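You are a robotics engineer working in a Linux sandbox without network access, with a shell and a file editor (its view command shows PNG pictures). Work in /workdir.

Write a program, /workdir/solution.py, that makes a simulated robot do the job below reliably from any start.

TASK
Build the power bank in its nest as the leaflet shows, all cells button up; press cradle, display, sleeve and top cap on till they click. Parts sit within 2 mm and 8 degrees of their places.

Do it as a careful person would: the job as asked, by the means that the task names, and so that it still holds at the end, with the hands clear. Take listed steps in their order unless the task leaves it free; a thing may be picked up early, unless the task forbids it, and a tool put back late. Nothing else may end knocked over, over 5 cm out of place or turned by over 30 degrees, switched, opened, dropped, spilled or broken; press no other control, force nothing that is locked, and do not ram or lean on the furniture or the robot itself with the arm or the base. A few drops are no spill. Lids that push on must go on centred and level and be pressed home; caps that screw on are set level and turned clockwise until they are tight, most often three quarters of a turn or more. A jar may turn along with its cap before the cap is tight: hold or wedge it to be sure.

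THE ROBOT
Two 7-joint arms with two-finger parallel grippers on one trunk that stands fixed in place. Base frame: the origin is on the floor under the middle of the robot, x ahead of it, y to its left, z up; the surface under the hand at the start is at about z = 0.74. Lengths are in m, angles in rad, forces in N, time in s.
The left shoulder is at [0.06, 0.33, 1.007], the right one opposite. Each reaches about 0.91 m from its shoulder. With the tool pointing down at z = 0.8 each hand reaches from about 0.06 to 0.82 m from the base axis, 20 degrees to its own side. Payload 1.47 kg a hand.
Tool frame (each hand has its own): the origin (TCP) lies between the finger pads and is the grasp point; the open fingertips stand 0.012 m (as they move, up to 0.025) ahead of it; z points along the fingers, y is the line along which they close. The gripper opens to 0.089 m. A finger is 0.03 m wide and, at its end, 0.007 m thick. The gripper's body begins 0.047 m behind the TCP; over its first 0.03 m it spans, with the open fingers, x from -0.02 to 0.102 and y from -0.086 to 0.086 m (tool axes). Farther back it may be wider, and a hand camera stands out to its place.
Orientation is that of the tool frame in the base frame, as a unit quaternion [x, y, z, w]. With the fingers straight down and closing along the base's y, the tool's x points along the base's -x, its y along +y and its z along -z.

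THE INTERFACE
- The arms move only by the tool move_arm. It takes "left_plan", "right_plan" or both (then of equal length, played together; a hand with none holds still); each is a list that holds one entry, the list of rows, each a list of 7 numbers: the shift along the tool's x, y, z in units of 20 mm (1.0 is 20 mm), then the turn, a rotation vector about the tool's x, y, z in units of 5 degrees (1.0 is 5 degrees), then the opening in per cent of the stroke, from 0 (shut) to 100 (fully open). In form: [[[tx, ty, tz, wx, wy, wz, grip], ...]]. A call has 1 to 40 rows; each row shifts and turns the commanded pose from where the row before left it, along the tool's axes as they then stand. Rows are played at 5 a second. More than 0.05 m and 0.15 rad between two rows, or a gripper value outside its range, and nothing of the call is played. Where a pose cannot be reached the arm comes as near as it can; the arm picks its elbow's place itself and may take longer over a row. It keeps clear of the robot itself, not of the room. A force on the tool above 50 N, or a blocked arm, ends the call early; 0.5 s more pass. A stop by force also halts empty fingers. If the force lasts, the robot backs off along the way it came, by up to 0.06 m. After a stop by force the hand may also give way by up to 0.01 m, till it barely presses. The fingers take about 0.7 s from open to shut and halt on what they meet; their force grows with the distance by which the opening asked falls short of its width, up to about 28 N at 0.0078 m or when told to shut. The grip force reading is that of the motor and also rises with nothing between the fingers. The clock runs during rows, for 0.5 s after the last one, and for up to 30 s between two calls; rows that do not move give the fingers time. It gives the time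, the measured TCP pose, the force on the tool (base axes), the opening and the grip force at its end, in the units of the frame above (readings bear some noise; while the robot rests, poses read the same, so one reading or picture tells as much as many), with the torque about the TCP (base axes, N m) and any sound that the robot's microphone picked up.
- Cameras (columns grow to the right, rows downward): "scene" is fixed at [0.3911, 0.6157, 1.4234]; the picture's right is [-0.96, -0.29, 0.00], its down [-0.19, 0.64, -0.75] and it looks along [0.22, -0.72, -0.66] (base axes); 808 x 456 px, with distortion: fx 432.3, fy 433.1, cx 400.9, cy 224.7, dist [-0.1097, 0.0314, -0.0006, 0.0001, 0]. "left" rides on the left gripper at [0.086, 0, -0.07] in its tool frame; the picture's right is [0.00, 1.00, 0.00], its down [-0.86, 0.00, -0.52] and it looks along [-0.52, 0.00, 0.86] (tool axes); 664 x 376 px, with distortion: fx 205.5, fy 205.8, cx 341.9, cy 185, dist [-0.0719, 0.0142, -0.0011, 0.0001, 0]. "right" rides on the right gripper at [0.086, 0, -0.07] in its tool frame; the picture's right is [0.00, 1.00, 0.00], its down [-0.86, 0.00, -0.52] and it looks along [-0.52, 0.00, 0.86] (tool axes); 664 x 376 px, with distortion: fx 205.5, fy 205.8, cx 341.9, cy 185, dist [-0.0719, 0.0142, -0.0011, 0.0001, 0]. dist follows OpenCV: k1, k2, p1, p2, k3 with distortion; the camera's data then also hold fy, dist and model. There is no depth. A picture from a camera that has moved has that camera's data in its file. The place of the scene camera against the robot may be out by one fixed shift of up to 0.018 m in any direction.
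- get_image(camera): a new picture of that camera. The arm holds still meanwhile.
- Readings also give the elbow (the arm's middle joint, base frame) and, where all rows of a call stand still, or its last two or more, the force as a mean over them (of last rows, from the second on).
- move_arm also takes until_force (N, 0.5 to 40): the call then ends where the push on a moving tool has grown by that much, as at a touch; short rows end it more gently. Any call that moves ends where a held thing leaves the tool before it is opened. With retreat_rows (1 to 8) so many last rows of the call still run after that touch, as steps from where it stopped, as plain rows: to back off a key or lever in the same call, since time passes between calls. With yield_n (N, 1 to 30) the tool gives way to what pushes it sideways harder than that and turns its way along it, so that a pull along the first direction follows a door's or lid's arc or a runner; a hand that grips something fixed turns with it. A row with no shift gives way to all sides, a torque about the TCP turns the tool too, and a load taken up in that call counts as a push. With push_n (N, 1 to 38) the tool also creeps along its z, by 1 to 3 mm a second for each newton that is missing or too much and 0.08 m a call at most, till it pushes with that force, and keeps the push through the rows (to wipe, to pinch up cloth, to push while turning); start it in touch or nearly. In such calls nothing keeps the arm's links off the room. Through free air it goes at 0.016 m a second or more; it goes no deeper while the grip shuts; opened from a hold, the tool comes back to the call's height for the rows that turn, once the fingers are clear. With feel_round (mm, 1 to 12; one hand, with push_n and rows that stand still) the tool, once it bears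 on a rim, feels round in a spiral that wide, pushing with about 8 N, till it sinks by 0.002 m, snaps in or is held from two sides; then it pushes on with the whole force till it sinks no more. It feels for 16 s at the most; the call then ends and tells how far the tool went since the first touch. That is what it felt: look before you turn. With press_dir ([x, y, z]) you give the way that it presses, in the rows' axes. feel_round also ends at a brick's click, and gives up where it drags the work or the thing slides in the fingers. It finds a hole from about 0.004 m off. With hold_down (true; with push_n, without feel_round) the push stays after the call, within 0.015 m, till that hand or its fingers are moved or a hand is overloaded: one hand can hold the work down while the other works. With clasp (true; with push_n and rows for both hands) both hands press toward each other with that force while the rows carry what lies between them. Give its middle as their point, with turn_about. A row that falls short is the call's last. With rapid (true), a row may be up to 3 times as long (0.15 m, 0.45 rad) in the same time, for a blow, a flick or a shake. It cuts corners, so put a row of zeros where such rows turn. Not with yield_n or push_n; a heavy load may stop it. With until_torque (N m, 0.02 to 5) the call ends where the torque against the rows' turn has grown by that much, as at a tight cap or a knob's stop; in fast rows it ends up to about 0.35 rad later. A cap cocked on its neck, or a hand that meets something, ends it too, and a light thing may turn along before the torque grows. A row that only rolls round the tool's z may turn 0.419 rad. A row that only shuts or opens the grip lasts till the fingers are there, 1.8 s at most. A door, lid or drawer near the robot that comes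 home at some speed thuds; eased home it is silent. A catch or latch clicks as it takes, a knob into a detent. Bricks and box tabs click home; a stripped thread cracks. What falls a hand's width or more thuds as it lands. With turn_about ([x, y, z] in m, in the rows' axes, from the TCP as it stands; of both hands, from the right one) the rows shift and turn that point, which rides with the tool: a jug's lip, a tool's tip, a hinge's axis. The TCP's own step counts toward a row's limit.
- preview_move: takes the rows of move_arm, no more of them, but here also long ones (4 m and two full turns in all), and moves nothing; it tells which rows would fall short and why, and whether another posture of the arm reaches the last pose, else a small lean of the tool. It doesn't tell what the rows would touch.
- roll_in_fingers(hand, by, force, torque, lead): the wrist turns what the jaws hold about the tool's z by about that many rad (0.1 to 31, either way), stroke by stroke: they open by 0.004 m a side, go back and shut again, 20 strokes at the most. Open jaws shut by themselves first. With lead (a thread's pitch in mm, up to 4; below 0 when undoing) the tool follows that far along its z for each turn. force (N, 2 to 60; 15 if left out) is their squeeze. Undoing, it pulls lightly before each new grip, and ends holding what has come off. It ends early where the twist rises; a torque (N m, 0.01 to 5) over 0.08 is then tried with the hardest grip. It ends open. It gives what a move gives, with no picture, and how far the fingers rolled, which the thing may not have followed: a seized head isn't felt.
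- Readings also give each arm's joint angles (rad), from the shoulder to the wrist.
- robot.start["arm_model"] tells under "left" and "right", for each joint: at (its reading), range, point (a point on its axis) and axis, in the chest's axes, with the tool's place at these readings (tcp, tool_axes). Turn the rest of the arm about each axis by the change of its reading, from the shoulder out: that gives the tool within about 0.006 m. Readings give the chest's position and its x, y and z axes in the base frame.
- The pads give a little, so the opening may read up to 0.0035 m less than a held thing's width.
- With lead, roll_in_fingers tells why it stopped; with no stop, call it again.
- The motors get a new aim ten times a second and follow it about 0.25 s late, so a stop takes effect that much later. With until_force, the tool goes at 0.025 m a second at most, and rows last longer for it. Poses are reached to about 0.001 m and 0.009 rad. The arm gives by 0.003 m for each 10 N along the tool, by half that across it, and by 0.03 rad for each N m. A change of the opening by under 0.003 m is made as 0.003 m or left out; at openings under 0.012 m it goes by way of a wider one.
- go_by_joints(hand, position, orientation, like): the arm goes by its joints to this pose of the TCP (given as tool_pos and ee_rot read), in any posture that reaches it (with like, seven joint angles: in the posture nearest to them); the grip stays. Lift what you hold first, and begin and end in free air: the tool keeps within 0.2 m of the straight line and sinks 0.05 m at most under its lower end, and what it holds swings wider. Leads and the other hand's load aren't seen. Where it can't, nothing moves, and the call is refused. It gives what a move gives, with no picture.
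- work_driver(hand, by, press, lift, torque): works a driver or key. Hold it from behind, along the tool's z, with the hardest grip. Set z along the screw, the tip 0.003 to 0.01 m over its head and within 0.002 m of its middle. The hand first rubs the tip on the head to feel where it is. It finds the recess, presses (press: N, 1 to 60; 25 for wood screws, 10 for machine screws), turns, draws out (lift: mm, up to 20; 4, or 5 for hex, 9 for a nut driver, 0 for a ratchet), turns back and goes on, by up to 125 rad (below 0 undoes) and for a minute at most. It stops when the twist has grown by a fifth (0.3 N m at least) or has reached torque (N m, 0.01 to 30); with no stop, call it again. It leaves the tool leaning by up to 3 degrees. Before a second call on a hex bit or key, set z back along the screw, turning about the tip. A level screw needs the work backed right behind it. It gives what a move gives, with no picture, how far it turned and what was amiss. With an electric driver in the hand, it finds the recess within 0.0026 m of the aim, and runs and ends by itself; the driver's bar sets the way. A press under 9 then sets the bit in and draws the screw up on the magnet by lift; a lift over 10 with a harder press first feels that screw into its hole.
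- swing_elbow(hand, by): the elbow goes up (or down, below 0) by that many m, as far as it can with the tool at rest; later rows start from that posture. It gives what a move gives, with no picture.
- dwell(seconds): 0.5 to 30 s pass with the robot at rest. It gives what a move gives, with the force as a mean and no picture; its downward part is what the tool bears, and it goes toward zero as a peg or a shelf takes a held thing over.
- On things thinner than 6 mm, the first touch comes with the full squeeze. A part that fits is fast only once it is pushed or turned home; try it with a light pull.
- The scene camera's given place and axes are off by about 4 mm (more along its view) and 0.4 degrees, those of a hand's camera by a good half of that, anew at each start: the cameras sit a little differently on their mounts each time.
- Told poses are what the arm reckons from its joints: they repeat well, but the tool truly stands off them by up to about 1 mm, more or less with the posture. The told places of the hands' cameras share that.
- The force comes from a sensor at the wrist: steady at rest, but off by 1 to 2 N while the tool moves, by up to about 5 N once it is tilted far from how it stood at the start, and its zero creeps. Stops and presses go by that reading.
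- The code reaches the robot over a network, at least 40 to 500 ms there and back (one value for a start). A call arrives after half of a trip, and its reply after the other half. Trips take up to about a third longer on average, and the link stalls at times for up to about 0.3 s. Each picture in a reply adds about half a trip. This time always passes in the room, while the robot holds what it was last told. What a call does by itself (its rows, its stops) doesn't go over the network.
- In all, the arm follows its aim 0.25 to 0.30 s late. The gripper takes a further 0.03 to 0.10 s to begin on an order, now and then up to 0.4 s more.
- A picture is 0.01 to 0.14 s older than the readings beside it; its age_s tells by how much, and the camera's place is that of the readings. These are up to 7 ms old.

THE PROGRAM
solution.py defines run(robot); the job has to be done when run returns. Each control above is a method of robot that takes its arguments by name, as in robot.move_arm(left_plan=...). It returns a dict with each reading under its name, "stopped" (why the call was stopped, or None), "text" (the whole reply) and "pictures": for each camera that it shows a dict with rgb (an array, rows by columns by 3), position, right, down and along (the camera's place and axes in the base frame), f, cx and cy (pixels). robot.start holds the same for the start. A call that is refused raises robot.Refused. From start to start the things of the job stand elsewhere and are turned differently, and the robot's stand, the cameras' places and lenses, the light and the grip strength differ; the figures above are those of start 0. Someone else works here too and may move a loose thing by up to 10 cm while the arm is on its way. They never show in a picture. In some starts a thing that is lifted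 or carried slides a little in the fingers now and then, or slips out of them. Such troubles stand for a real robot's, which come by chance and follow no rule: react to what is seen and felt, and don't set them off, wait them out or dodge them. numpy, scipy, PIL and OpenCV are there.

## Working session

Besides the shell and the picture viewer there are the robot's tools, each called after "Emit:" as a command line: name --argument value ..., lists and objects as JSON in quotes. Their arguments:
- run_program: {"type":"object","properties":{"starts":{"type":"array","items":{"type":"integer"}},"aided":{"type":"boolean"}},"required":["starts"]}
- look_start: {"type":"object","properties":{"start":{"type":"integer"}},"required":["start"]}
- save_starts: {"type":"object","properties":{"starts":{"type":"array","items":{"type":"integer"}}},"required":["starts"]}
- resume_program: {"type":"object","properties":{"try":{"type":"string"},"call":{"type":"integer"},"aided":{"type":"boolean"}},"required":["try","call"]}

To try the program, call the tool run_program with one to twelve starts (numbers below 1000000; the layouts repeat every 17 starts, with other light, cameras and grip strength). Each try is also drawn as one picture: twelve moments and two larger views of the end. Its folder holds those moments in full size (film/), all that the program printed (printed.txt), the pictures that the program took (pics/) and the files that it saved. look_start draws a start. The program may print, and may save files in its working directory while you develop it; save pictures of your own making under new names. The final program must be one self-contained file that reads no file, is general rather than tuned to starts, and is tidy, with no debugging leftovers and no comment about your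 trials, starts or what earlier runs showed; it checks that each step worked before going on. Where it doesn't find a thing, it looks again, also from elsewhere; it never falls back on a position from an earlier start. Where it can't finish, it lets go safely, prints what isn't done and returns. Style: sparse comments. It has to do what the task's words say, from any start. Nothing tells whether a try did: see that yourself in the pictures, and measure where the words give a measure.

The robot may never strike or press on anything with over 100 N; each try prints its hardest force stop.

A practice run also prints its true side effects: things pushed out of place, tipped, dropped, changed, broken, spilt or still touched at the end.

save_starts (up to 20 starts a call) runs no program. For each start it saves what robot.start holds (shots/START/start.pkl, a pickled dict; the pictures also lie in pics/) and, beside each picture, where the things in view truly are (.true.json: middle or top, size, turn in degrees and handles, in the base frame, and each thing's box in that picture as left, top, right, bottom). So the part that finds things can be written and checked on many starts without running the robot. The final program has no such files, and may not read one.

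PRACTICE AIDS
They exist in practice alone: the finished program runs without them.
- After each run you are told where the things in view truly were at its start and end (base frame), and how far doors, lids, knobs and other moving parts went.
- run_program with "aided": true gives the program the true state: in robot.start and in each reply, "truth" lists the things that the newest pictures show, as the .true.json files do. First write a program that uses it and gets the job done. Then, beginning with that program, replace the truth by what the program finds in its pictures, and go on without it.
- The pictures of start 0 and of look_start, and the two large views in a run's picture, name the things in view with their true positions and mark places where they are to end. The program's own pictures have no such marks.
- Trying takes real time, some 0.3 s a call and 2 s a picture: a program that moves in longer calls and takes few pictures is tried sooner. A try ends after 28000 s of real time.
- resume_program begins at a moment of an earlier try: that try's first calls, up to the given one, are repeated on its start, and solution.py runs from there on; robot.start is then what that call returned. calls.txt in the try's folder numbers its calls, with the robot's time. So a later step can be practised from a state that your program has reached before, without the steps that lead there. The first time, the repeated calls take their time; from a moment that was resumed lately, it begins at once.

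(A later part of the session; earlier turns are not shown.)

```bash
cd /workdir; cat src/a_core.py src/e_arm.py; cat dev/mk.sh dev/hdr.py
```

```text
"""Builds the power bank in its nest: plate, cradle, cells, spacer, bars, board, display, button, sleeve, cap."""
import collections
import functools
import itertools
import re

import cv2
import numpy as np
from numpy.linalg import inv
from scipy import fft
from scipy.optimize import least_squares
from scipy.spatial import cKDTree
from scipy.spatial.transform import Rotation

MM = 1e-3
UP = np.array([0.0, 0.0, 1.0])
UNITS = np.repeat([MM, np.pi / 180], 3)
STROKE = 0.0888
MAT, STAND = 0.006, 0.008


class Trouble(Exception):
    """A step did not work out."""


# ---------------------------------------------------------------- geometry

def unit(v):
    return np.asarray(v, float) / np.linalg.norm(v)


def norm(v):
    return float(np.linalg.norm(v))


def pose(p=(0, 0, 0), R=None):
    T = np.eye(4)
    T[:3, 3] = p
    if R is not None:
        T[:3, :3] = R
    return T


def shift(x=0.0, y=0.0, z=0.0):
    return pose((x, y, z))


def raised(T, height):
    return shift(z=height) @ T


def spin(axis, degrees):
    return pose(R=Rotation.from_euler(axis, degrees, degrees=True).as_matrix())


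def twist(v):
    return pose(v[:3], Rotation.from_rotvec(v[3:]).as_matrix())


def apply(T, points):
    return np.asarray(points, float) @ T[:3, :3].T + T[:3, 3]


def rotvec(T):
    return Rotation.from_matrix(T[:3, :3]).as_rotvec()


def offsets(T):
    """A small displacement in mm and degrees."""
    return np.r_[T[:3, 3], rotvec(T)] / UNITS


def yaw_of(T):
    return np.degrees(np.arctan2(T[1, 0], T[0, 0]))


def tilt_of(T):
    return np.degrees(np.arccos(np.clip(T[2, 2], -1, 1)))


def wrap(degrees, period=360.0):
    return (degrees + period / 2) % period - period / 2


def levelled(T, limit=2.5):
    """T with the axis that is within `limit` degrees of the vertical made vertical."""
    axis = T[:3, np.abs(T[2, :3]).argmax()]
    turn = np.cross(axis * np.sign(axis[2]), UP)
    turn = turn * np.arcsin(norm(turn)) / (norm(turn) + 1e-12)
    return pose(T[:3, 3], Rotation.from_rotvec(turn).as_matrix() @ T[:3, :3]) if norm(turn) < np.radians(limit) else T


def downward(p, yaw=0.0, pitch=0.0):
    """Tool pose with the fingers down; pitch swings them away from the camera's side."""
    return pose(p) @ spin('z', yaw) @ spin('y', 180 - pitch)


def tip_ahead(opening):
    """How far the fingertips stand ahead of the TCP."""
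    return np.sqrt(0.055 ** 2 - (0.0355 - (STROKE - opening) / 2) ** 2) - 0.030


# ---------------------------------------------------------------- one arm

CAMERA = shift(0.086, 0, -0.07) @ spin('y', -31.13) @ spin('z', 90)


class Chain:
    """An arm's kinematics, solved with the elbow straight above the line from shoulder to wrist."""

    def __init__(self, start, hand):
        model = start['arm_model'][hand]
        chest = pose(start['chest position'], np.array(start['chest axes']).T)
        self.zero, self.limits = np.array(model['at']), np.array(model['range'])
        self.points = apply(chest, model['point'])
        self.axes = np.array([unit(chest[:3, :3] @ axis) for axis in model['axis']])
        self.tool = chest @ pose(model['tcp'], np.array(model['tool_axes']).T)
        self.shoulder = self.points[0]

    def forward(self, joints):
        turns = Rotation.from_rotvec(self.axes * (joints - self.zero)[:, None]).as_matrix()
        T, points, axes = np.eye(4), [], []
        for turn, point, axis in zip(turns, self.points, self.axes):
            points.append(T[:3, :3] @ point + T[:3, 3])
            axes.append(T[:3, :3] @ axis)
            T = T @ pose(point - turn @ point, turn)
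        return T @ self.tool, np.array(points), np.array(axes)

    def solve(self, T, stretch=0.0):
        """Joint angles for this tool pose, or None if it is not comfortably in reach."""
        wrist = T[:3, 3] - 0.247 * T[:3, 2] - self.shoulder
        if not 0.2 < norm(wrist) < 0.725 + stretch:
            return None
        joints = np.array([np.arctan2(wrist[1], wrist[0]) * np.sign(self.axes[0, 2]), 0.2, 0, 1.9, 0, 1.1, 0])
        now, _, axes = self.forward(joints)
        joints[6] = np.radians(yaw_of(inv(now) @ T)) * np.sign(axes[6] @ now[:3, 2])
        free = [0, 1, 3, 4, 5, 6]
        for _ in range(30):
            now, points, axes = self.forward(joints)
            error = np.r_[T[:3, 3] - now[:3, 3], 0.3 * rotvec(T @ inv(now))]
            if norm(error) < 2e-4:
                joints[6] = wrap(joints[6], 2 * np.pi)
                room = min(*(joints - self.limits[:, 0]), *(self.limits[:, 1] - joints), 2.4 - abs(joints[4]),
                           joints[5] + 0.05, 10 * (0.66 - norm(points[5] - self.shoulder)))
                return joints if room > 0.2 - 10 * stretch else None
            jacobian = np.vstack([np.cross(axes, now[:3, 3] - points).T, 0.3 * axes.T])[:, free]
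            step = jacobian.T @ np.linalg.solve(jacobian @ jacobian.T + 5e-5 * np.eye(6), error)
            joints[free] += step * min(1, 0.5 / np.abs(step).max())
        return None

    def within_reach(self, T):
        inward = unit((self.shoulder - T[:3, 3]) * (1, 1, 0))
        nearer = (pose(inward * way) @ T for way in np.arange(0, 0.1, 0.01))
        return next((pulled for pulled in nearer if self.solve(raised(pulled, 0.01)) is not None), T)


class Arm:
    """`aim` is the pose that the robot was last told, `load` the thing in the hand, `held` its pose there and
    `bias` what makes this arm's readings agree with the other's."""

    def __init__(self, robot, hand):
        self.robot, self.hand = robot, hand
        self.side = 1 if hand == 'left' else -1
        self.chain = Chain(robot.start, hand)
        self.mount, self.bias = CAMERA, np.zeros(3)
        self.clicks, self.load, self.held, self.width = 0, None, None, 0.0
        self.read(robot.start)
        self.aim, self.jaws = self.T.copy(), min(self.opening, STROKE)

    def read(self, reply):
        hand = self.hand
        self.T = pose(self.bias + reply[hand + '_tool_pos'], Rotation.from_quat(reply[hand + '_ee_rot']).as_matrix())
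        self.joints = np.array(reply[hand + '_joint angles'])
        self.force = np.array(reply[hand + '_contact_force'])
        self.opening = reply[hand + '_opening']
        self.stopped = reply['stopped'] or ''
        self.clicks += len(re.findall('click|snap', reply['text']))

    def rebase(self, offset):
        self.bias, self.T, self.aim = self.bias + offset, pose(offset) @ self.T, pose(offset) @ self.aim

    def check_hold(self):
        if self.load and ('left the tool' in self.stopped or self.opening < max(0.4 * self.width, self.width - 0.006)):
            thing, self.load = self.load, None
            thing.T, thing.lost = self.T @ self.held, True
            raise Trouble(f'the {thing.kind.name} slipped out of the fingers')

    def play(self, poses, **options):
        """One call of move_arm through these poses."""
        poses = [self.aim] + poses
        steps = [inv(a) @ b for a, b in zip(poses, poses[1:])]
        rows = [[*(s[:3, 3] / 0.02).tolist(), *(rotvec(s) / np.radians(5)).tolist(), 100 * self.jaws / STROKE]
                for s in steps]
        self.read(self.robot.move_arm(**{self.hand + '_plan': [np.round(rows, 6).tolist()]}, **options))
        self.aim = poses[-1].copy()
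        if "row's line" in self.stopped:
            row = int(re.search(r'row (\d+)', self.stopped)[1])
            self.aim, way = poses[row].copy(), poses[row][:3, 3] - poses[row - 1][:3, 3]
            self.aim[:3, 3] += way * (way @ (self.T[:3, 3] - self.aim[:3, 3])) / (way @ way + 1e-14)
        lag = offsets(inv(self.aim) @ self.T)
        adrift = norm(self.force) < 2 and (norm(lag[:3]) > 5 or norm(lag[3:]) > 1.7)
        if adrift or 'push_n' in options or self.stopped and "row's line" not in self.stopped:
            self.aim = self.T.copy()
        self.check_hold()

    def move(self, *stations, jaws=None, stride=0.03, **options):
        """Sets the jaws, then goes straight from station to station; tells whether it got there."""
        poses = []
        if jaws is not None:
            self.jaws, poses = float(np.clip(jaws, 0, STROKE)), [self.aim] * 2
        for start, end in zip((self.aim, *stations), stations):
            way, turn = end[:3, 3] - start[:3, 3], rotvec(inv(start) @ end)
            n = max(1, int(np.ceil(max(norm(way) / stride, norm(turn) / 0.12))))
            poses += [pose(way * i / n) @ start @ twist(np.r_[0, 0, 0, turn * i / n]) for i in range(1, n + 1)]
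        for i in range(0, len(poses), 40):
            self.play(poses[i:i + 40], **options)
            if self.stopped:
                break
        return not self.stopped

    def go(self, *stations, **options):
        if not self.move(*stations, **options):
            raise Trouble(f'the {self.hand} arm was stopped: {self.stopped}')

    def by_joints(self, T, joints):
        try:
            self.read(self.robot.go_by_joints(hand=self.hand, position=(T[:3, 3] - self.bias).tolist(),
                                              orientation=Rotation.from_matrix(T[:3, :3]).as_quat().tolist(),
                                              like=joints.tolist()))
        except self.robot.Refused:
            return self.go(T)
        self.aim = T.copy() if norm(T[:3, 3] - self.T[:3, 3]) < 3 * MM and not self.stopped else self.T.copy()
        self.check_hold()
        if self.stopped:
            raise Trouble(f'the {self.hand} arm was stopped: {self.stopped}')

    def trim(self, height):
        """Corrects the small error with which a height was reached."""
        for _ in range(3):
            if 0.3 * MM < abs(height - self.T[2, 3]) < 2 * MM:
                self.move(raised(self.aim, 0.7 * (height - self.T[2, 3])))

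    def feel(self):
        self.play([self.aim] * 2, push_n=4, feel_round=2.5, press_dir=(-self.aim[2, :3]).tolist())

    def push(self, force, floor):
        """Presses down till a click, this force or this height, leaning against the way in which the arm gives."""
        clicks, idle = self.clicks, self.force.clip(-0.5, 0.5)
        out = unit((self.T[:3, 3] - self.chain.shoulder) * (1, 1, 0))
        lean = Rotation.from_rotvec(-0.004 * np.cross(out, UP)).as_matrix()
        for _ in range(12):
            way = -4 * (UP + 0.3 * out) + 0.25 * (self.force - idle) * (1, 1, 0)
            self.move(pose(self.aim[:3, 3] + way * MM, lean @ self.aim[:3, :3]))
            log('  push', (self.T[:3, 3] - (0, 0, floor)) / MM, round(180 - tilt_of(self.T), 1), self.force, self.clicks - clicks, self.stopped)
            if self.stopped or self.clicks > clicks or self.force[2] > force or self.T[2, 3] < floor:
                break
        self.move(self.T, stride=0.012)

    def look(self):
        data = self.robot.get_image(camera=self.hand)['pictures'][self.hand]
        axes = Rotation.from_matrix(np.array([data['right'], data['down'], data['along']]).T).as_matrix()
        return Picture(data, pose(self.T[:3, 3], axes @ CAMERA[:3, :3].T), self.mount, self.opening)
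#!/bin/bash
# mk.sh [state file]
cd /workdir; cat src/*.py dev/hdr.py > solution.py
S=${1:-}; [ -n "$S" ] && S=/workdir/$S
echo "STATE = '$S'" >> solution.py
[ -n "$2" ] && cat $2 >> solution.py
python3 -c "import solution" && rm -rf __pycache__


import sys, os, pickle, time, traceback
np.set_printoptions(precision=2, suppress=True, linewidth=250)
cv2.setNumThreads(1)
DEV = {}
class Rec:
    def __init__(s, robot):
        s._r = robot; s.start = robot.start; s.Refused = robot.Refused; s.n = 0; s.t = 0
        s.f = open('log.pkl', 'wb'); s._log('start', {}, robot.start)
    def _log(s, name, kw, r):
        d = {k: v for k, v in r.items() if k != 'pictures'}; s.t = r.get('t', s.t)
        d['pictures'] = {c: {k: v for k, v in p.items() if k != 'rgb'} for c, p in r.get('pictures', {}).items()}
        pickle.dump((s.n, name, kw, d), s.f); s.f.flush()
        for l in r.get('text', '').split('\n'):
            if 'heard' in l and name != 'start': log('   >>>', l)
    def __getattr__(s, name):
        def f(**kw):
            try: r = getattr(s._r, name)(**kw)
            except s.Refused as e: log('   >>> REFUSED', name, e); raise
            s.n += 1; s._log(name, kw, r); return r
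        return f
def log(*a, quiet=False):
    with open('quiet.txt' if quiet else 'dev.txt', 'a') as f: print('%4d %5.0f' % (DEV['r'].n, DEV['r'].t), *a, file=f)
def _save(b):
    ts = b.bench.things; d = lambda t: dict(vars(t), kind=t.kind.name)
    pickle.dump(dict(call=DEV['r'].n, bench={k: v.T if k == 'leaflet' else [d(t) for t in v] if k in ('things', 'decoys') else [(next(q.name for q in STANDS if STANDS[q] is t.kind), t.T) for t in v] if k == 'stands' else v for k, v in vars(b.bench).items()}, stack=[ts.index(t) for t in b.stack],
        arms=[dict(bias=a.bias, mount=a.mount, aim=a.aim, jaws=a.jaws, chain=vars(a.chain)) for a in b.arms], parked=[a in b.parked for a in b.arms]), open('state%d.pkl' % DEV['r'].n, 'wb'))
    log('== STEP', len(b.stack) - 1, STEPS[len(b.stack) - 1].kind.name, 'cpu', round(time.process_time()))
log.save = _save
log.trace = lambda: log(traceback.format_exc())
def restore(b, f):
    s = pickle.load(open(f, 'rb')); K = {k.name: k for k in (*KINDS, BASE)}
    def thing(d):
        t = Thing(K[d['kind']], d['T']); vars(t).update(dict(d, kind=t.kind)); return t
    b.bench = Bench.__new__(Bench); vars(b.bench).update(s['bench']); b.bench.leaflet = Thing(LEAFLET, b.bench.leaflet)
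    b.bench.things, b.bench.decoys = [thing(d) for d in b.bench.things], [thing(d) for d in b.bench.decoys]
    b.bench.stands = [Thing(STANDS[K[x[0]]], x[1]) for x in b.bench.stands if isinstance(x, tuple)]
    b.stack = [b.bench.things[i] for i in s['stack']]; b.nest, = b.bench.all(NEST)
    for a, d, p in zip(b.arms, s['arms'], s['parked']):
        a.rebase(d['bias']); a.mount, a.aim, a.jaws = d['mount'], d['aim'], d['jaws']; vars(a.chain).update(d['chain'])
        if p: b.parked.add(a)
    DEV['r'].n = s['call']
_observe, _init, _run = Builder.observe, Builder.__init__, run
def observe(self, thing, pictures, *a, **k):
    m = _observe(self, thing, pictures, *a, **k); fr = sys._getframe(1)
    while fr.f_code.co_name.startswith('<'): fr = fr.f_back
    with open('obs.pkl', 'ab') as f: pickle.dump(dict(call=DEV['r'].n, kind=thing.kind.name, T0=thing.T, T=m.T, score=m.score, who=fr.f_code.co_name, mounts={a.hand: a.mount for a in self.arms}, others=[(t.kind.name, t.T) for t in self.bench.things if t is not thing]), f)
    return m
def init(self, robot):
    _init(self, robot)
    if STATE: restore(self, STATE)
Builder.observe, Builder.__init__ = observe, init
def run(robot):
    if 'arm_model' not in robot.start: robot.start['arm_model'] = pickle.load(open('/workdir/shots/0/start.pkl', 'rb'))['arm_model']
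    DEV['r'] = Rec.__new__(Rec); DEV['r'].__init__(robot)
    _run(DEV['r'])
    log('END cpu', round(time.process_time()))
```

```bash
cd /workdir; cat src/f_find.py src/g_plan.py
```

```text
# ---------------------------------------------------------------- finding things

GRID = 2 * MM
AREA = np.dstack(np.meshgrid(np.arange(0.26, 0.88, GRID), np.arange(-0.54, 0.54, GRID)))


def ramp(value, zero, one):
    return np.clip((value - zero) / (one - zero), 0, 1)


def tones(colours):
    """How much each pixel looks like the named materials; the colours are balanced on the green mat."""
    total = colours.clip(0).sum(-1) + 0.03
    r, g, b = np.moveaxis((colours.clip(0) + 0.01) / total[..., None], -1, 0)
    glow, grey = np.log(total), ramp(np.maximum(np.maximum(r, g), b), 0.48, 0.41)
    return dict(mat=ramp(g, 0.45, 0.5), teal=ramp((b - r) / g, 0.34, 0.42) * ramp(g - b, 0.05, 0.12),
                red=ramp(r - g, 0.2, 0.4) * ramp(b, 0.27, 0.22), warm=ramp(r - b, 0.08, 0.2) * ramp(g - b, 0.02, 0.07),
                pink=ramp(r - g, 0.08, 0.16) * ramp(b - g, -0.02, 0.02), blue=ramp(b, 0.42, 0.5), grey=grey,
                pale=grey * ramp(glow, 0.6, 1.2), dark=grey * ramp(glow, 0.6, 0.1),
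                black=ramp(g, 0.5, 0.44) * ramp(glow, -0.8, -1.4), glow=glow, green=4 * g)


class Thing:
    def __init__(self, kind, T):
        self.kind, self.T, self.lost, self.score = kind, T, False, 0.0

    @property
    def middle(self):
        return apply(self.T, self.kind.shape.middle)

    @property
    def top(self):
        return np.r_[self.middle[:2], apply(self.T, self.kind.shape.corners)[:, 2].max()]


@functools.cache
def dots(kind):
    """Points spread over a kind's faces."""
    points = []
    for a, b, c, d in kind.shape.quads:
        u, v = (np.linspace(0, 1, min(int(norm(side) / (1.5 * MM)) + 2, 90)) for side in (b - a, d - a))
        u, v = u[:, None, None], v[:, None]
        points.append(((1 - v) * (a + u * (b - a)) + v * (d + u * (c - d))).reshape(-1, 3))
    points = np.concatenate(points)
    points = points[np.argsort(-np.abs(points - kind.shape.middle).sum(1))]
    return points[np.unique(np.round(points / (3.5 * MM)), axis=0, return_index=True)[1]]


def quads_of(things):
    return np.concatenate([np.zeros((0, 4, 3))] + [apply(thing.T, thing.kind.shape.quads) for thing in things])


class View:
    """What a picture shows apart from the hand and the things that are known already."""

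    def __init__(self, picture, known):
        light = blur(picture.light, 0.7)
        green = (light[..., 1] > 2 * light[..., 0]) & (light[..., 1] > 1.3 * light[..., 2])
        if green.mean() > 0.04:
            self.colours = light * np.float32([0.137, 0.55, 0.31]) / np.median(light[green], 0)
        else:
            self.colours = light * 0.8 / np.median(light[:len(light) // 2], (0, 1))
        self.picture = picture
        quads = apply(inv(picture.frame), np.concatenate([picture.hand, quads_of(known)]))
        self.near = cv2.dilate(rasterize(quads, 200, 450, 250, 900, 500)[1].astype(np.float32), np.ones((5, 5)))

    def at(self, points):
        """Tones at these points, and how well they are seen."""
        rays = apply(inv(self.picture.frame), points)
        colours, inside = self.picture.sample(rays, self.colours)
        depth = np.maximum(rays[..., 2], 1e-3)
        spots = (rays[..., :2] / depth[..., None] * 200 + (450, 250)).astype(np.float32)
        inside &= cv2.remap(self.near, spots, None, cv2.INTER_NEAREST) * (depth + 3 * MM) < 1
        return tones(colours), (inside * (0.25 / np.linalg.norm(rays, axis=-1)) ** 6).astype(np.float32)


def slice_through(views, z):
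    """Tones and edge directions on a surface of height z, averaged over the views."""
    sums, total = {}, 0.003
    for view in views:
        seen, weight = view.at(np.dstack([AREA, np.broadcast_to(z, AREA.shape[:2])]))
        weight = cv2.erode(weight, np.ones((3, 3)))
        slopes = [cv2.Sobel(seen[name], -1, 1, 0) + 1j * cv2.Sobel(seen[name], -1, 0, 1) for name in ('glow', 'green')]
        edge = sum(s * s for s in slopes) / (sum(np.abs(s) ** 2 for s in slopes) + 0.1)
        for name, value in dict(seen, cos=edge.real, sin=edge.imag).items():
            sums[name] = sums.get(name, 0) + value * weight
        total = total + weight
    return {name: (value / total).astype(np.float32) for name, value in sums.items()}


def peaks(score, count, spacing):
    score = score.copy()
    for _ in range(count):
        row, column = np.unravel_index(score.argmax(), score.shape)
        if score[row, column] < 0.15:
            return
        yield row, column
        cv2.circle(score, (int(column), int(row)), int(spacing / GRID), 0, -1)


def outline_scores(layers, kind, size):
    """For each spot, how well an oblong of that size and the kind's tone suits, and at which turn."""
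    n = int(norm(size[:2]) / 2 / GRID) + 5
    spots = (np.arange(-n, n + 1) + 1j * np.arange(-n, n + 1)[:, None]) * GRID
    best, turn = np.zeros(layers['glow'].shape, np.float32), np.zeros(layers['glow'].shape)
    padded = [fft.next_fast_len(side + 2 * n, True) for side in best.shape]
    spectra = {name: fft.rfft2(layers.get(name, layers[kind.tone]), padded) for name in ('tone', 'cos', 'sin')}

    def mean(weights, **factors):
        product = sum(spectra[name] * fft.rfft2((factor * weights / weights.sum()).astype(np.float32), padded)
                      for name, factor in factors.items())
        return fft.irfft2(product, padded)[n:n + best.shape[0], n:n + best.shape[1]]

    for yaw in np.arange(0, 180, 5 if n > 15 else 15):
        local, facing = spots * np.exp(-1j * np.radians(yaw)), np.exp(2j * np.radians(yaw))
        x, y = np.abs(local.real) - size[0] / 2, np.abs(local.imag) - size[1] / 2
        out = np.maximum(x, y)
        inside, outside = mean(out < -GRID / 2, tone=1), mean((out > GRID) & (out < 4 * GRID), tone=1)
        edges = np.minimum(*(mean(np.exp(-(out / GRID) ** 2) * (s * x > s * y), cos=s * facing.real, sin=s * facing.imag)
                             for s in (-1, 1)))
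        score = np.minimum(inside / kind.share, 1) ** 2 * (edges + 0.5 * (inside - outside))
        turn[score > best] = yaw
        best = np.maximum(best, score)
    return best, turn


class Bench:
    """The table with its mat, the leaflet and everything that has been found on it."""

    def __init__(self, pictures):
        self.table, self.things, self.stands, self.decoys = 0.74, [], [], []
        views = [View(picture, []) for picture in pictures]
        green = slice_through(views, self.table + MAT)['mat'] > 0.5
        outlines, _ = cv2.findContours(cv2.morphologyEx(green.astype(np.uint8), cv2.MORPH_CLOSE, np.ones((5, 5))),
                                       cv2.RETR_EXTERNAL, cv2.CHAIN_APPROX_NONE)
        rim = AREA[0, 0] + max(outlines, key=cv2.contourArea)[:, 0] * GRID
        middle = (rim.min(0) + rim.max(0)) / 2
        self.mat = np.array([[self.commonest(rim[side * (rim[:, i] - middle[i]) > 0, i]) for i in (0, 1)] for side in (-1, 1)])
        self.leaflet = self.find_leaflet(slice_through(views, self.table))

    @staticmethod
    def commonest(values):
        return values[np.argmax((np.abs(values - values[:, None]) < GRID / 2).sum(1))]

    def find_leaflet(self, layers):
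        """The leaflet's foot is the long step from dull to bright behind the mat."""
        glow, green = layers['glow'], layers['mat']
        step = (np.roll(glow, -1, 1) - np.roll(glow, 1, 1)).clip(-0.4, 0.4) * (1 - np.roll(green, 2, 1))
        step[np.abs(AREA[..., 0] - self.mat[1, 0] - 0.03) > 0.05] = 0
        best = (-1, None)
        for yaw in np.arange(-10, 10.1, 0.5):
            line = np.zeros((211, 41), np.float32)
            line[np.arange(211), np.round(20 - (np.arange(211) - 105) * np.tan(np.radians(yaw))).astype(int)] = 1
            score = cv2.filter2D(step, -1, line, borderType=cv2.BORDER_CONSTANT)
            if score.max() > best[0]:
                best = score.max(), shift(*AREA.reshape(-1, 2)[score.argmax()], self.table) @ spin('z', yaw)
        return Thing(LEAFLET, best[1])

    def ground(self, xy, soft=1e-6, margin=0.0):
        inside = np.minimum(xy - self.mat[0], self.mat[1] - xy).min(-1) + margin
        return self.table + MAT * ramp(inside, -soft, soft)

    def settled(self, kind, T):
        """T made level and put on the ground, if it nearly is."""
        level = levelled(T)
        corners = apply(level, kind.shape.corners)
        gap = corners[:, 2].min() - self.ground(apply(level, kind.shape.middle)[:2])
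        gap -= STAND * (kind in STANDS and gap > STAND / 2)
        return raised(level, -gap) if np.abs(level[2, :3]).max() > 0.999999 and abs(gap) < 3.5 * MM else T

    def ceiling(self, carried):
        """The height above which the way is free."""
        tops = [thing.top[2] for thing in self.things if thing is not carried and not thing.lost]
        return max(tops + [self.table + MAT + CELL.size[2]]) + 0.02

    def has_room_for(self, tool):
        """Whether the hand keeps to the table's width."""
        return np.abs(gripper_corners(tool, STROKE / 2)[:, 1] - self.mat[:, 1].mean()).max() < 0.52

    def all(self, kind):
        return [thing for thing in self.things if thing.kind is kind]

    def missing(self):
        return [kind for kind in KINDS if len(self.all(kind)) < kind.count]

    def outline_guesses(self, kind, rests, views):
        size = np.abs(rests[0][:3, :3]) @ kind.size
        ground = self.ground(AREA, max(size[:2]) / 2)
        layers = slice_through(views, ground + (kind.level if rests is UPRIGHT else size[2]))
        score, turn = outline_scores(layers, kind, size)
        turns = (0, 90) if kind is SLEEVE and rests is not UPRIGHT else (0, 180) if kind.period == 360 else (0,)
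        for spot in peaks(score, 5, min(size[:2]) / 2 + 0.008):
            middle = shift(*AREA[spot], ground[spot] + size[2] / 2)
            yield (score[spot] * (1 if rests is kind.rests[0] else 0.85),
                   [middle @ spin('z', turn[spot] + yaw) @ rest @ pose(-kind.shape.middle)
                    for yaw in turns for rest in rests])

    def cell_guesses(self, views):
        """Teal spots near the ground, each with the rod through it that is teal in all views; then pale tops."""
        ground = self.ground(AREA, 0.005)
        score = blur(slice_through(views, ground + 0.012)['teal'] ** 2
                     + 0.5 * slice_through(views, ground + 0.04)['teal'] ** 2, 2.5)
        turns = np.array([spin('z', yaw) @ spin('y', tilt) for tilt in range(0, 91, 15)
                          for yaw in (range(0, 360, 15) if tilt else [0])])
        probes = [(x, y, z) for z in (-26, -13, 0, 13, 26) for x, y in circle(0, 0, 4.5, 4)]
        probes = np.array(probes + [(x, y, 32) for x, y in circle(0, 0, 4.5, 4)]) * MM
        shifts = np.array(list(itertools.product(range(-30, 31, 3), range(-30, 31, 3), [0]))) * MM
        axes = turns[:, :3, 2]
        for spot in peaks(score, 4, 0.014):
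            foot = np.r_[AREA[spot], ground[spot]]
            middles = foot + shifts[:, None] + np.outer(0.0325 * axes[:, 2] + 0.009 * np.hypot(*axes[:, :2].T), UP)
            near = np.linalg.norm(np.cross(middles - foot - 0.012 * UP, axes), axis=2) < 0.007 + 0.007 * axes[:, 2] ** 50
            middles, chosen = middles[near], turns[np.nonzero(near)[1]]
            seen = [view.at(middles[:, None] + probes @ chosen[:, :3, :3].transpose(0, 2, 1)) for view in views]
            teal, pale = (sum(tone[name] * w ** 0.3 for tone, w in seen) / (sum(w ** 0.3 for _, w in seen) + 0.1)
                          for name in ('teal', 'pale'))
            stance, teal = np.digitize(chosen[:, 2, 2], (0.01, 0.99)), teal[:, :-4].mean(1)
            worth = teal * (1 + 0.7 * pale[:, -4:].mean(1) * (stance == 2))
            best = [i for i in (np.argmax(worth * (stance == k)) for k in range(3)) if worth[i] > worth.max() - 0.2]
            yield teal.max(), [pose(middles[i]) @ chosen[i] @ flip @ pose(-CELL.shape.middle)
                               for i in best for flip in UPRIGHT + FLIPPED]
        tops = slice_through(views, ground + CELL.size[2])['pale']
        for spot in peaks(blur(tops, 1.5) - 1.5 * blur(tops, 6), 2, 0.014):
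            yield 0.4, [shift(*AREA[spot], ground[spot])]

    def guesses(self, kind, views, hard, hunches):
        """Likely places, each as a measure of its promise and some poses."""
        for thing in hunches:
            yield 0.9, [thing.T]
        around = circle(0, 0, min(0.011, kind.size.max() / 6), 6) if hard else []
        for rests in kind.rests[:None if hard else 1]:
            for hint, poses in self.cell_guesses(views) if kind is CELL else self.outline_guesses(kind, rests, views):
                yield hint, [shift(x, y) @ T for x, y in [(0, 0)] + around for T in poses]

    def lies_flat(self, kind, T):
        corners = apply(T, kind.shape.corners)
        return np.ptp(self.ground(corners[:, :2], 2 * MM)) == 0 and np.abs(T[2, :3]).max() > 0.9999

    def examine(self, kind, poses, views):
        """The best fit from these poses in the nearest views, kept level where the ground is."""
        corners = apply(poses[0], kind.shape.middle + 0.7 * (kind.shape.corners - kind.shape.middle))
        worth = [view.at(corners[None])[1].mean() for view in views]
        pictures = [views[i].picture for i in np.argsort(worth)[::-1][:3] if worth[i] > 0.05 * max(worth)]
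        zooms, cover = (0.5, 1.0) if kind.size.max() > 0.05 else (1.0,), quads_of(self.things)

        def attempt(T, pictures, zooms, rounds):
            rise, lean = (5 if kind in STANDS else 1, 0.5) if self.lies_flat(kind, T) else (4, 8)
            match = fit(kind.shape, T, pictures, (5, 5, rise, lean, lean, 8), zooms, cover, rounds)
            match.score *= min(1, match.contrast / kind.contrast)
            return match

        if len(poses) > 4:
            rough = sorted((attempt(T, pictures[:2], zooms[:1], 4) for T in poses), key=lambda match: -match.score)
            poses = [match.T for match in rough[:3]]
        return best_of(attempt(T, pictures, zooms, 8) for T in poses)

    def search(self, kind, pictures, hard, hunches=()):
        """Adds the things of this kind that are missing and show in the pictures."""
        hunches = iter([thing for thing in hunches if thing.kind is kind])
        while kind in self.missing():
            views, best = [View(picture, self.things + [self.leaflet]) for picture in pictures], (0, None)
            for hint, poses in self.guesses(kind, views, hard, hunches):
                if 0.9 * hint < best[0]:
                    continue
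                match = self.examine(kind, poses, views)
                thing = Thing(kind, self.settled(kind, match.T))
                doubt = 0.15 * sum(d.kind is kind and norm(d.middle - thing.middle) < 0.008 for d in self.decoys)
                taken = any(norm(other.middle - thing.middle) < 0.008 for other in self.all(kind))
                log('  found', kind.name, 'hard' * hard, round(float(hint), 2), round(float(match.score), 2), thing.middle / MM, round(tilt_of(thing.T)), quiet=not hard)
                if match.score > kind.good - 0.08 * hard and hint * (match.score - doubt) > best[0] and not taken:
                    best = hint * (match.score - doubt), thing
                    if kind.count > 1 and match.score > 0.55:
                        break
            if not best[1]:
                return
            self.things.append(best[1])

    def search_all(self, pictures, hunches=()):
        """First looks for everything as it usually lies, then harder for what is left, and for what fell."""
        fallen = [thing.kind for thing in hunches if thing.lost and len(thing.kind.rests) > 1]
        for hard, kind in itertools.product((False, True), KINDS):
            if hard or kind not in fallen:
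                self.search(kind, pictures, hard, hunches)


# ---------------------------------------------------------------- choosing grasps

PITCHES = (0, 10, 20, 30, 45, 60, 90, 120, 135, 150, 180)
SIDES, ENDS, ALL_ROUND = np.eye(4), spin('z', 90), [spin('z', yaw) for yaw in range(0, 180, 15)]

# Where the jaws may close along y (mm): frame, half length, lowest and highest z, width, depth of a good bite, cost.
PINCHES = {
    PLATE: [(SIDES, 39, -1.8, 1, 38.4, 2.8, 0), (ENDS, 19, -1.8, 1, 79, 2.8, 3)],
    CRADLE: [(SIDES, 41, 0, 28, 42.3, 12, 0), (ENDS, 21, 0, 28, 83, 12, 4)],
    CELL: [(frame, 0, 0, 64.2, 18.4, 12, 0) for frame in ALL_ROUND],
    SPACER: [(SIDES, 41, 0, 10.4, 42.3, 8, 0), (ENDS, 20, 0, 10.4, 83, 8, 4)],
    BAR: [(SIDES, 7, 1, 7.6, 2.1, 4.8, 0), (ENDS, 5, -2, 1.2, 78.3, 3.2, 15)],
    BOARD: [(SIDES, 38, -4, 1.7, 36.8, 5.7, 0), (shift(-0.026), 7, 4, 11.8, 22.7, 7, 9)],
    DISPLAY: [(SIDES, 12, 0, 9.5, 14, 6, 0), (ENDS, 7, 0, 9.5, 24, 6, 0.2)],
    BUTTON: [(frame, 0, 0, 10, 8.7, 6.5, 0) for frame in ALL_ROUND],
    SLEEVE: [(SIDES, 43, 0, 82, 46.8, 20, 0), (shift(z=0.041) @ spin('x', 90), 43, -23, 23, 82, 15, 4)]
            + [(shift(x) @ ENDS, 22, 0, 82, 1.8, 9, 30) for x in (-0.0429, 0.0429)],
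    CAP: [(SIDES, 43, 4, 13, 46.8, 7, 0)],
}


@functools.cache
def holds(kind):
    """Ways to hold a kind: tool poses in its frame, jaw widths, and costs that favour a deep, central bite."""
    found = []
    for frame, half, low, high, width, depth, price in PINCHES[kind]:
        x, z = (a.ravel() for a in np.meshgrid(np.arange(-half, half + 0.1), np.arange(high, low - 0.2, -0.1)))
        wanted = ((np.abs(x) < 14.5) & (z > high - depth)).sum()
        for pitch in {wrap(sign * p) for p in PITCHES for sign in (-1, 1)}:
            turn = downward((0, 0, 0), 0, pitch)
            across, along = x * turn[0, 0] + z * turn[2, 0], x * turn[0, 2] + z * turn[2, 2]
            for middle in high * turn[2, 0] + np.arange(-100, 101, 4):
                under = np.flatnonzero(np.abs(across - middle) < (14.5 if half else 12.5))
                under = under[np.argsort(along[under])]
                for bite in (1, 0.7, 0.45):
                    touched = under[:int(bite * wanted)]
                    if len(touched) == int(bite * wanted):
                        cost = (price + 8 * (1 - bite) ** 2 + (x[touched].mean() / 12) ** 2
                                + ((across[touched].mean() - middle) / 12) ** 2)
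                        tip = max(along[touched[-1]], along[touched[0]] + 2.7)
                        tool = frame @ turn @ shift(middle * MM, 0, tip * MM - tip_ahead(width * MM))
                        found += [(tool @ flip, width * MM, cost) for flip in (np.eye(4), np.diag([-1, -1, 1, 1]))]
    return [np.array(column) for column in zip(*found)]


@functools.cache
def gripper_boxes(opening):
    """Lowest and highest corners of boxes round the gripper, in the tool's frame."""
    y, tip = opening / 2 / MM, tip_ahead(opening) / MM
    jaw = [(16, y, y + 7, -38, 0), (8, y + 7, y + 14.2, -48, -7.8), (16, y + 2, y + 19, -55, -38),
           (16, y + 2, y + 31, -75, -43), (16, 13, y + 42, -80, -52)]
    boxes = [((-x, min(s * y0, s * y1), tip + z0), (x, max(s * y0, s * y1), tip + z1))
             for x, y0, y1, z0, z1 in jaw for s in (-1, 1)]
    boxes += [((-22, -50, -77), (22, 50, -47)), ((-62, -50, -290), (68, 50, -75)), ((68, -22, -110), (118, 22, -58))]
    return np.array(boxes) * MM


def gripper_corners(tool, opening):
    return apply(tool, gripper_boxes(opening)[:, list(itertools.product((0, 1), repeat=3)), range(3)].reshape(-1, 3))


def clearance(tool, opening, points):
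    boxes = gripper_boxes(opening)
    points = apply(inv(tool), points)
    points = points[((points > boxes.min((0, 1)) - 0.02) & (points < boxes.max((0, 1)) + 0.02)).all(1)][:, None]
    outside = np.maximum(boxes[:, 0] - points, points - boxes[:, 1]).clip(0)
    return np.sqrt(np.einsum('ijk,ijk->ij', outside, outside).min(initial=0.02 ** 2))


def backed_off(tool, opening, kind, T):
    """The tool drawn back along its fingers until they are over the thing at T."""
    tips = gripper_corners(tool, opening)[:16, 2].min()
    return tool @ shift(z=(apply(T, kind.shape.corners)[:, 2].max() + 0.007 - tips) / tool[2, 2])


Grasp = collections.namedtuple('Grasp', 'cost arm hold width opening goal')


class Planner:
    """Chooses how to take a thing that lies at T."""

    def __init__(self, bench, arms, thing, T=None):
        self.bench, self.arms, self.thing, self.kind = bench, arms, thing, thing.kind
        self.T, self.ceiling, self.strains = thing.T if T is None else T, bench.ceiling(thing), {}
        others = [other for other in bench.things + [bench.leaflet] if other is not thing]
        others += [stand for stand in bench.stands if norm((stand.T - self.T)[:3, 3]) > 4 * MM]
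        self.points = np.concatenate([apply(other.T, dots(other.kind)) for other in others])

    def crowding(self, T, hold, opening, least):
        """Cost of the gripper's way to the thing at T; infinite if it comes nearer to anything than `least`."""
        tool = T @ hold
        corners, away = gripper_corners(tool, opening), backed_off(tool, opening, self.kind, T)
        floor = (corners[:, 2] - self.bench.ground(corners[:, :2], margin=0.012)).min()
        if floor < 0.4 * MM or not self.bench.has_room_for(away) or clearance(hold, opening, dots(self.kind)) < 1.2 * MM:
            return np.inf
        points, room = self.points[np.abs(self.points - tool[:3, 3] + 0.08 * tool[:3, 2]).max(1) < 0.22], np.inf
        for stage in (tool, (tool + away) / 2, away, raised(away, 0.025)):
            room = min(room, clearance(stage, opening, points))
            if room < least:
                return np.inf
        return 4 * ramp(room, 6 * least, 0) ** 2 + 2 * ramp(floor, 3 * MM, 0) ** 2

    def strain(self, arm, T, hold):
        """Cost of the arm's posture at a hold, and high enough over it to carry the thing."""
        tool = T @ hold
        key = arm, *np.round(tool[:3] * (20, 20, 20, 100)).flat
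        if key not in self.strains:
            rise = self.ceiling - apply(T, self.kind.shape.corners)[:, 2].min()
            across = -arm.side * (tool[1, 3] - 0.1 * tool[1, 2])
            joints = arm.chain.solve(raised(tool, max(rise, 0) + 0.015)) if across < 0.17 else None
            self.strains[key] = np.inf if joints is None or arm.chain.solve(tool) is None else (
                0.5 * (joints[6] / 2) ** 4 + 0.1 * joints[6] ** 2 + 0.3 * joints[4] ** 2 + ramp(across, -0.15, 0.15))
        return self.strains[key]

    def best(self, goals, drop=0.0):
        """A cheap grasp that brings the thing to one of the goals, which all have the same side up."""
        best, (poses, widths, costs) = Grasp(np.inf, *[None] * 5), holds(self.kind)
        for place, scale in zip([self.T] + goals, (22, 18)):
            lean = np.degrees(np.arccos(np.clip(-poses[:, :3, 2] @ place[2, :3], -1, 1)))
            costs = np.where((lean < 52) & (np.abs(poses[:, :3, 1] @ place[2, :3]) < 0.7),
                             costs + (lean / scale) ** 2, np.inf)
        for tried, i in enumerate(np.argsort(costs)[:1500]):
            if costs[i] + 0.7 + tried / 400 >= best.cost:
                break
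            hold, width = poses[i], widths[i]
            if costs[i] + 0.3 + min(self.strain(arm, self.T, hold) for arm in self.arms) >= best.cost:
                continue
            squeeze, opening = min((self.crowding(self.T, hold, opening, 1.5 * MM) + extra, opening) for opening, extra
                                   in ((min(width + 0.011, STROKE), 0), (min(width + 0.005, STROKE), 0.7)))
            for goal in goals if costs[i] + squeeze < best.cost else ():
                strains = [self.strain(arm, self.T, hold) + self.strain(arm, goal, hold) for arm in self.arms]
                cost = costs[i] + squeeze + min(strains)
                cost += self.crowding(raised(goal, drop), hold, width + 0.004, 0.4 * MM) if cost < best.cost else 0
                if cost < best.cost:
                    best = Grasp(cost, self.arms[np.argmin(strains)], hold, width, opening, goal)
        return best if best.arm else None

    def free_places(self, rest):
        """Poses on bare parts of the mat that are easy to reach, with the given side up."""
        size = np.abs(rest[:3, :3]) @ self.kind.size
        if not self.kind.period and abs(rest[2, 2]) < 0.1:
            size[2] = self.kind.size[0]
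        radius = norm(size[:2]) / 2
        spots = np.array(list(itertools.product(*(np.arange(a + radius + 0.005, b - radius, 0.01)
                                                  for a, b in self.bench.mat.T))))
        room = cKDTree(self.points[:, :2]).query(spots)[0] - radius
        worth = np.minimum(room, 0.04) - 0.1 * np.linalg.norm(spots - (0.52, self.T[1, 3] / 2), axis=1)
        worth[(room < 0.004) | (spots[:, 0] > 0.69)] = -np.inf
        if abs(self.T[1, 3]) > 0.15 or len(self.arms) == 1:
            worth[spots[:, 1] * (self.arms[0].side if len(self.arms) == 1 else np.sign(self.T[1, 3])) < -0.1] = -np.inf
        places = []
        while len(places) < 48 and worth.max() > -np.inf:
            spot = spots[worth.argmax()]
            worth[np.linalg.norm(spots - spot, axis=1) < 0.06] = -np.inf
            middle = shift(*spot, self.bench.table + MAT + size[2] / 2)
            places += [middle @ spin('z', yaw) @ rest @ pose(-self.kind.shape.middle) for yaw in range(0, 360, 30)]
        return places

    def free_stands(self):
        others = [other for other in self.bench.all(self.kind) if other is not self.thing]
        return [stand.T @ spin('z', yaw) for stand in self.bench.stands for yaw in (0, 180)
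                if stand.kind is STANDS.get(self.kind) and all(norm(t.middle - stand.middle) > 0.015 for t in others)]

    def stand_up(self):
        return self.best(self.free_places(np.eye(4)))

    def lay_down(self):
        """A grasp that lays the thing where it can be stood up from."""
        rests = [spin('x', 90) @ spin('z', yaw) for yaw in range(0, 360, 90 if self.kind.period else 30)]
        for rest in sorted(rests, key=lambda rest: -rest[2, :3] @ self.T[2, :3])[:4] * (self.kind not in STANDS):
            places = self.free_places(rest)
            while places and (grasp := self.best(places)):
                if Planner(self.bench, self.arms, self.thing, grasp.goal).stand_up():
                    return grasp
                places = [T for T in places if norm(rotvec(inv(T) @ grasp.goal)) > 0.8]
        return None
```

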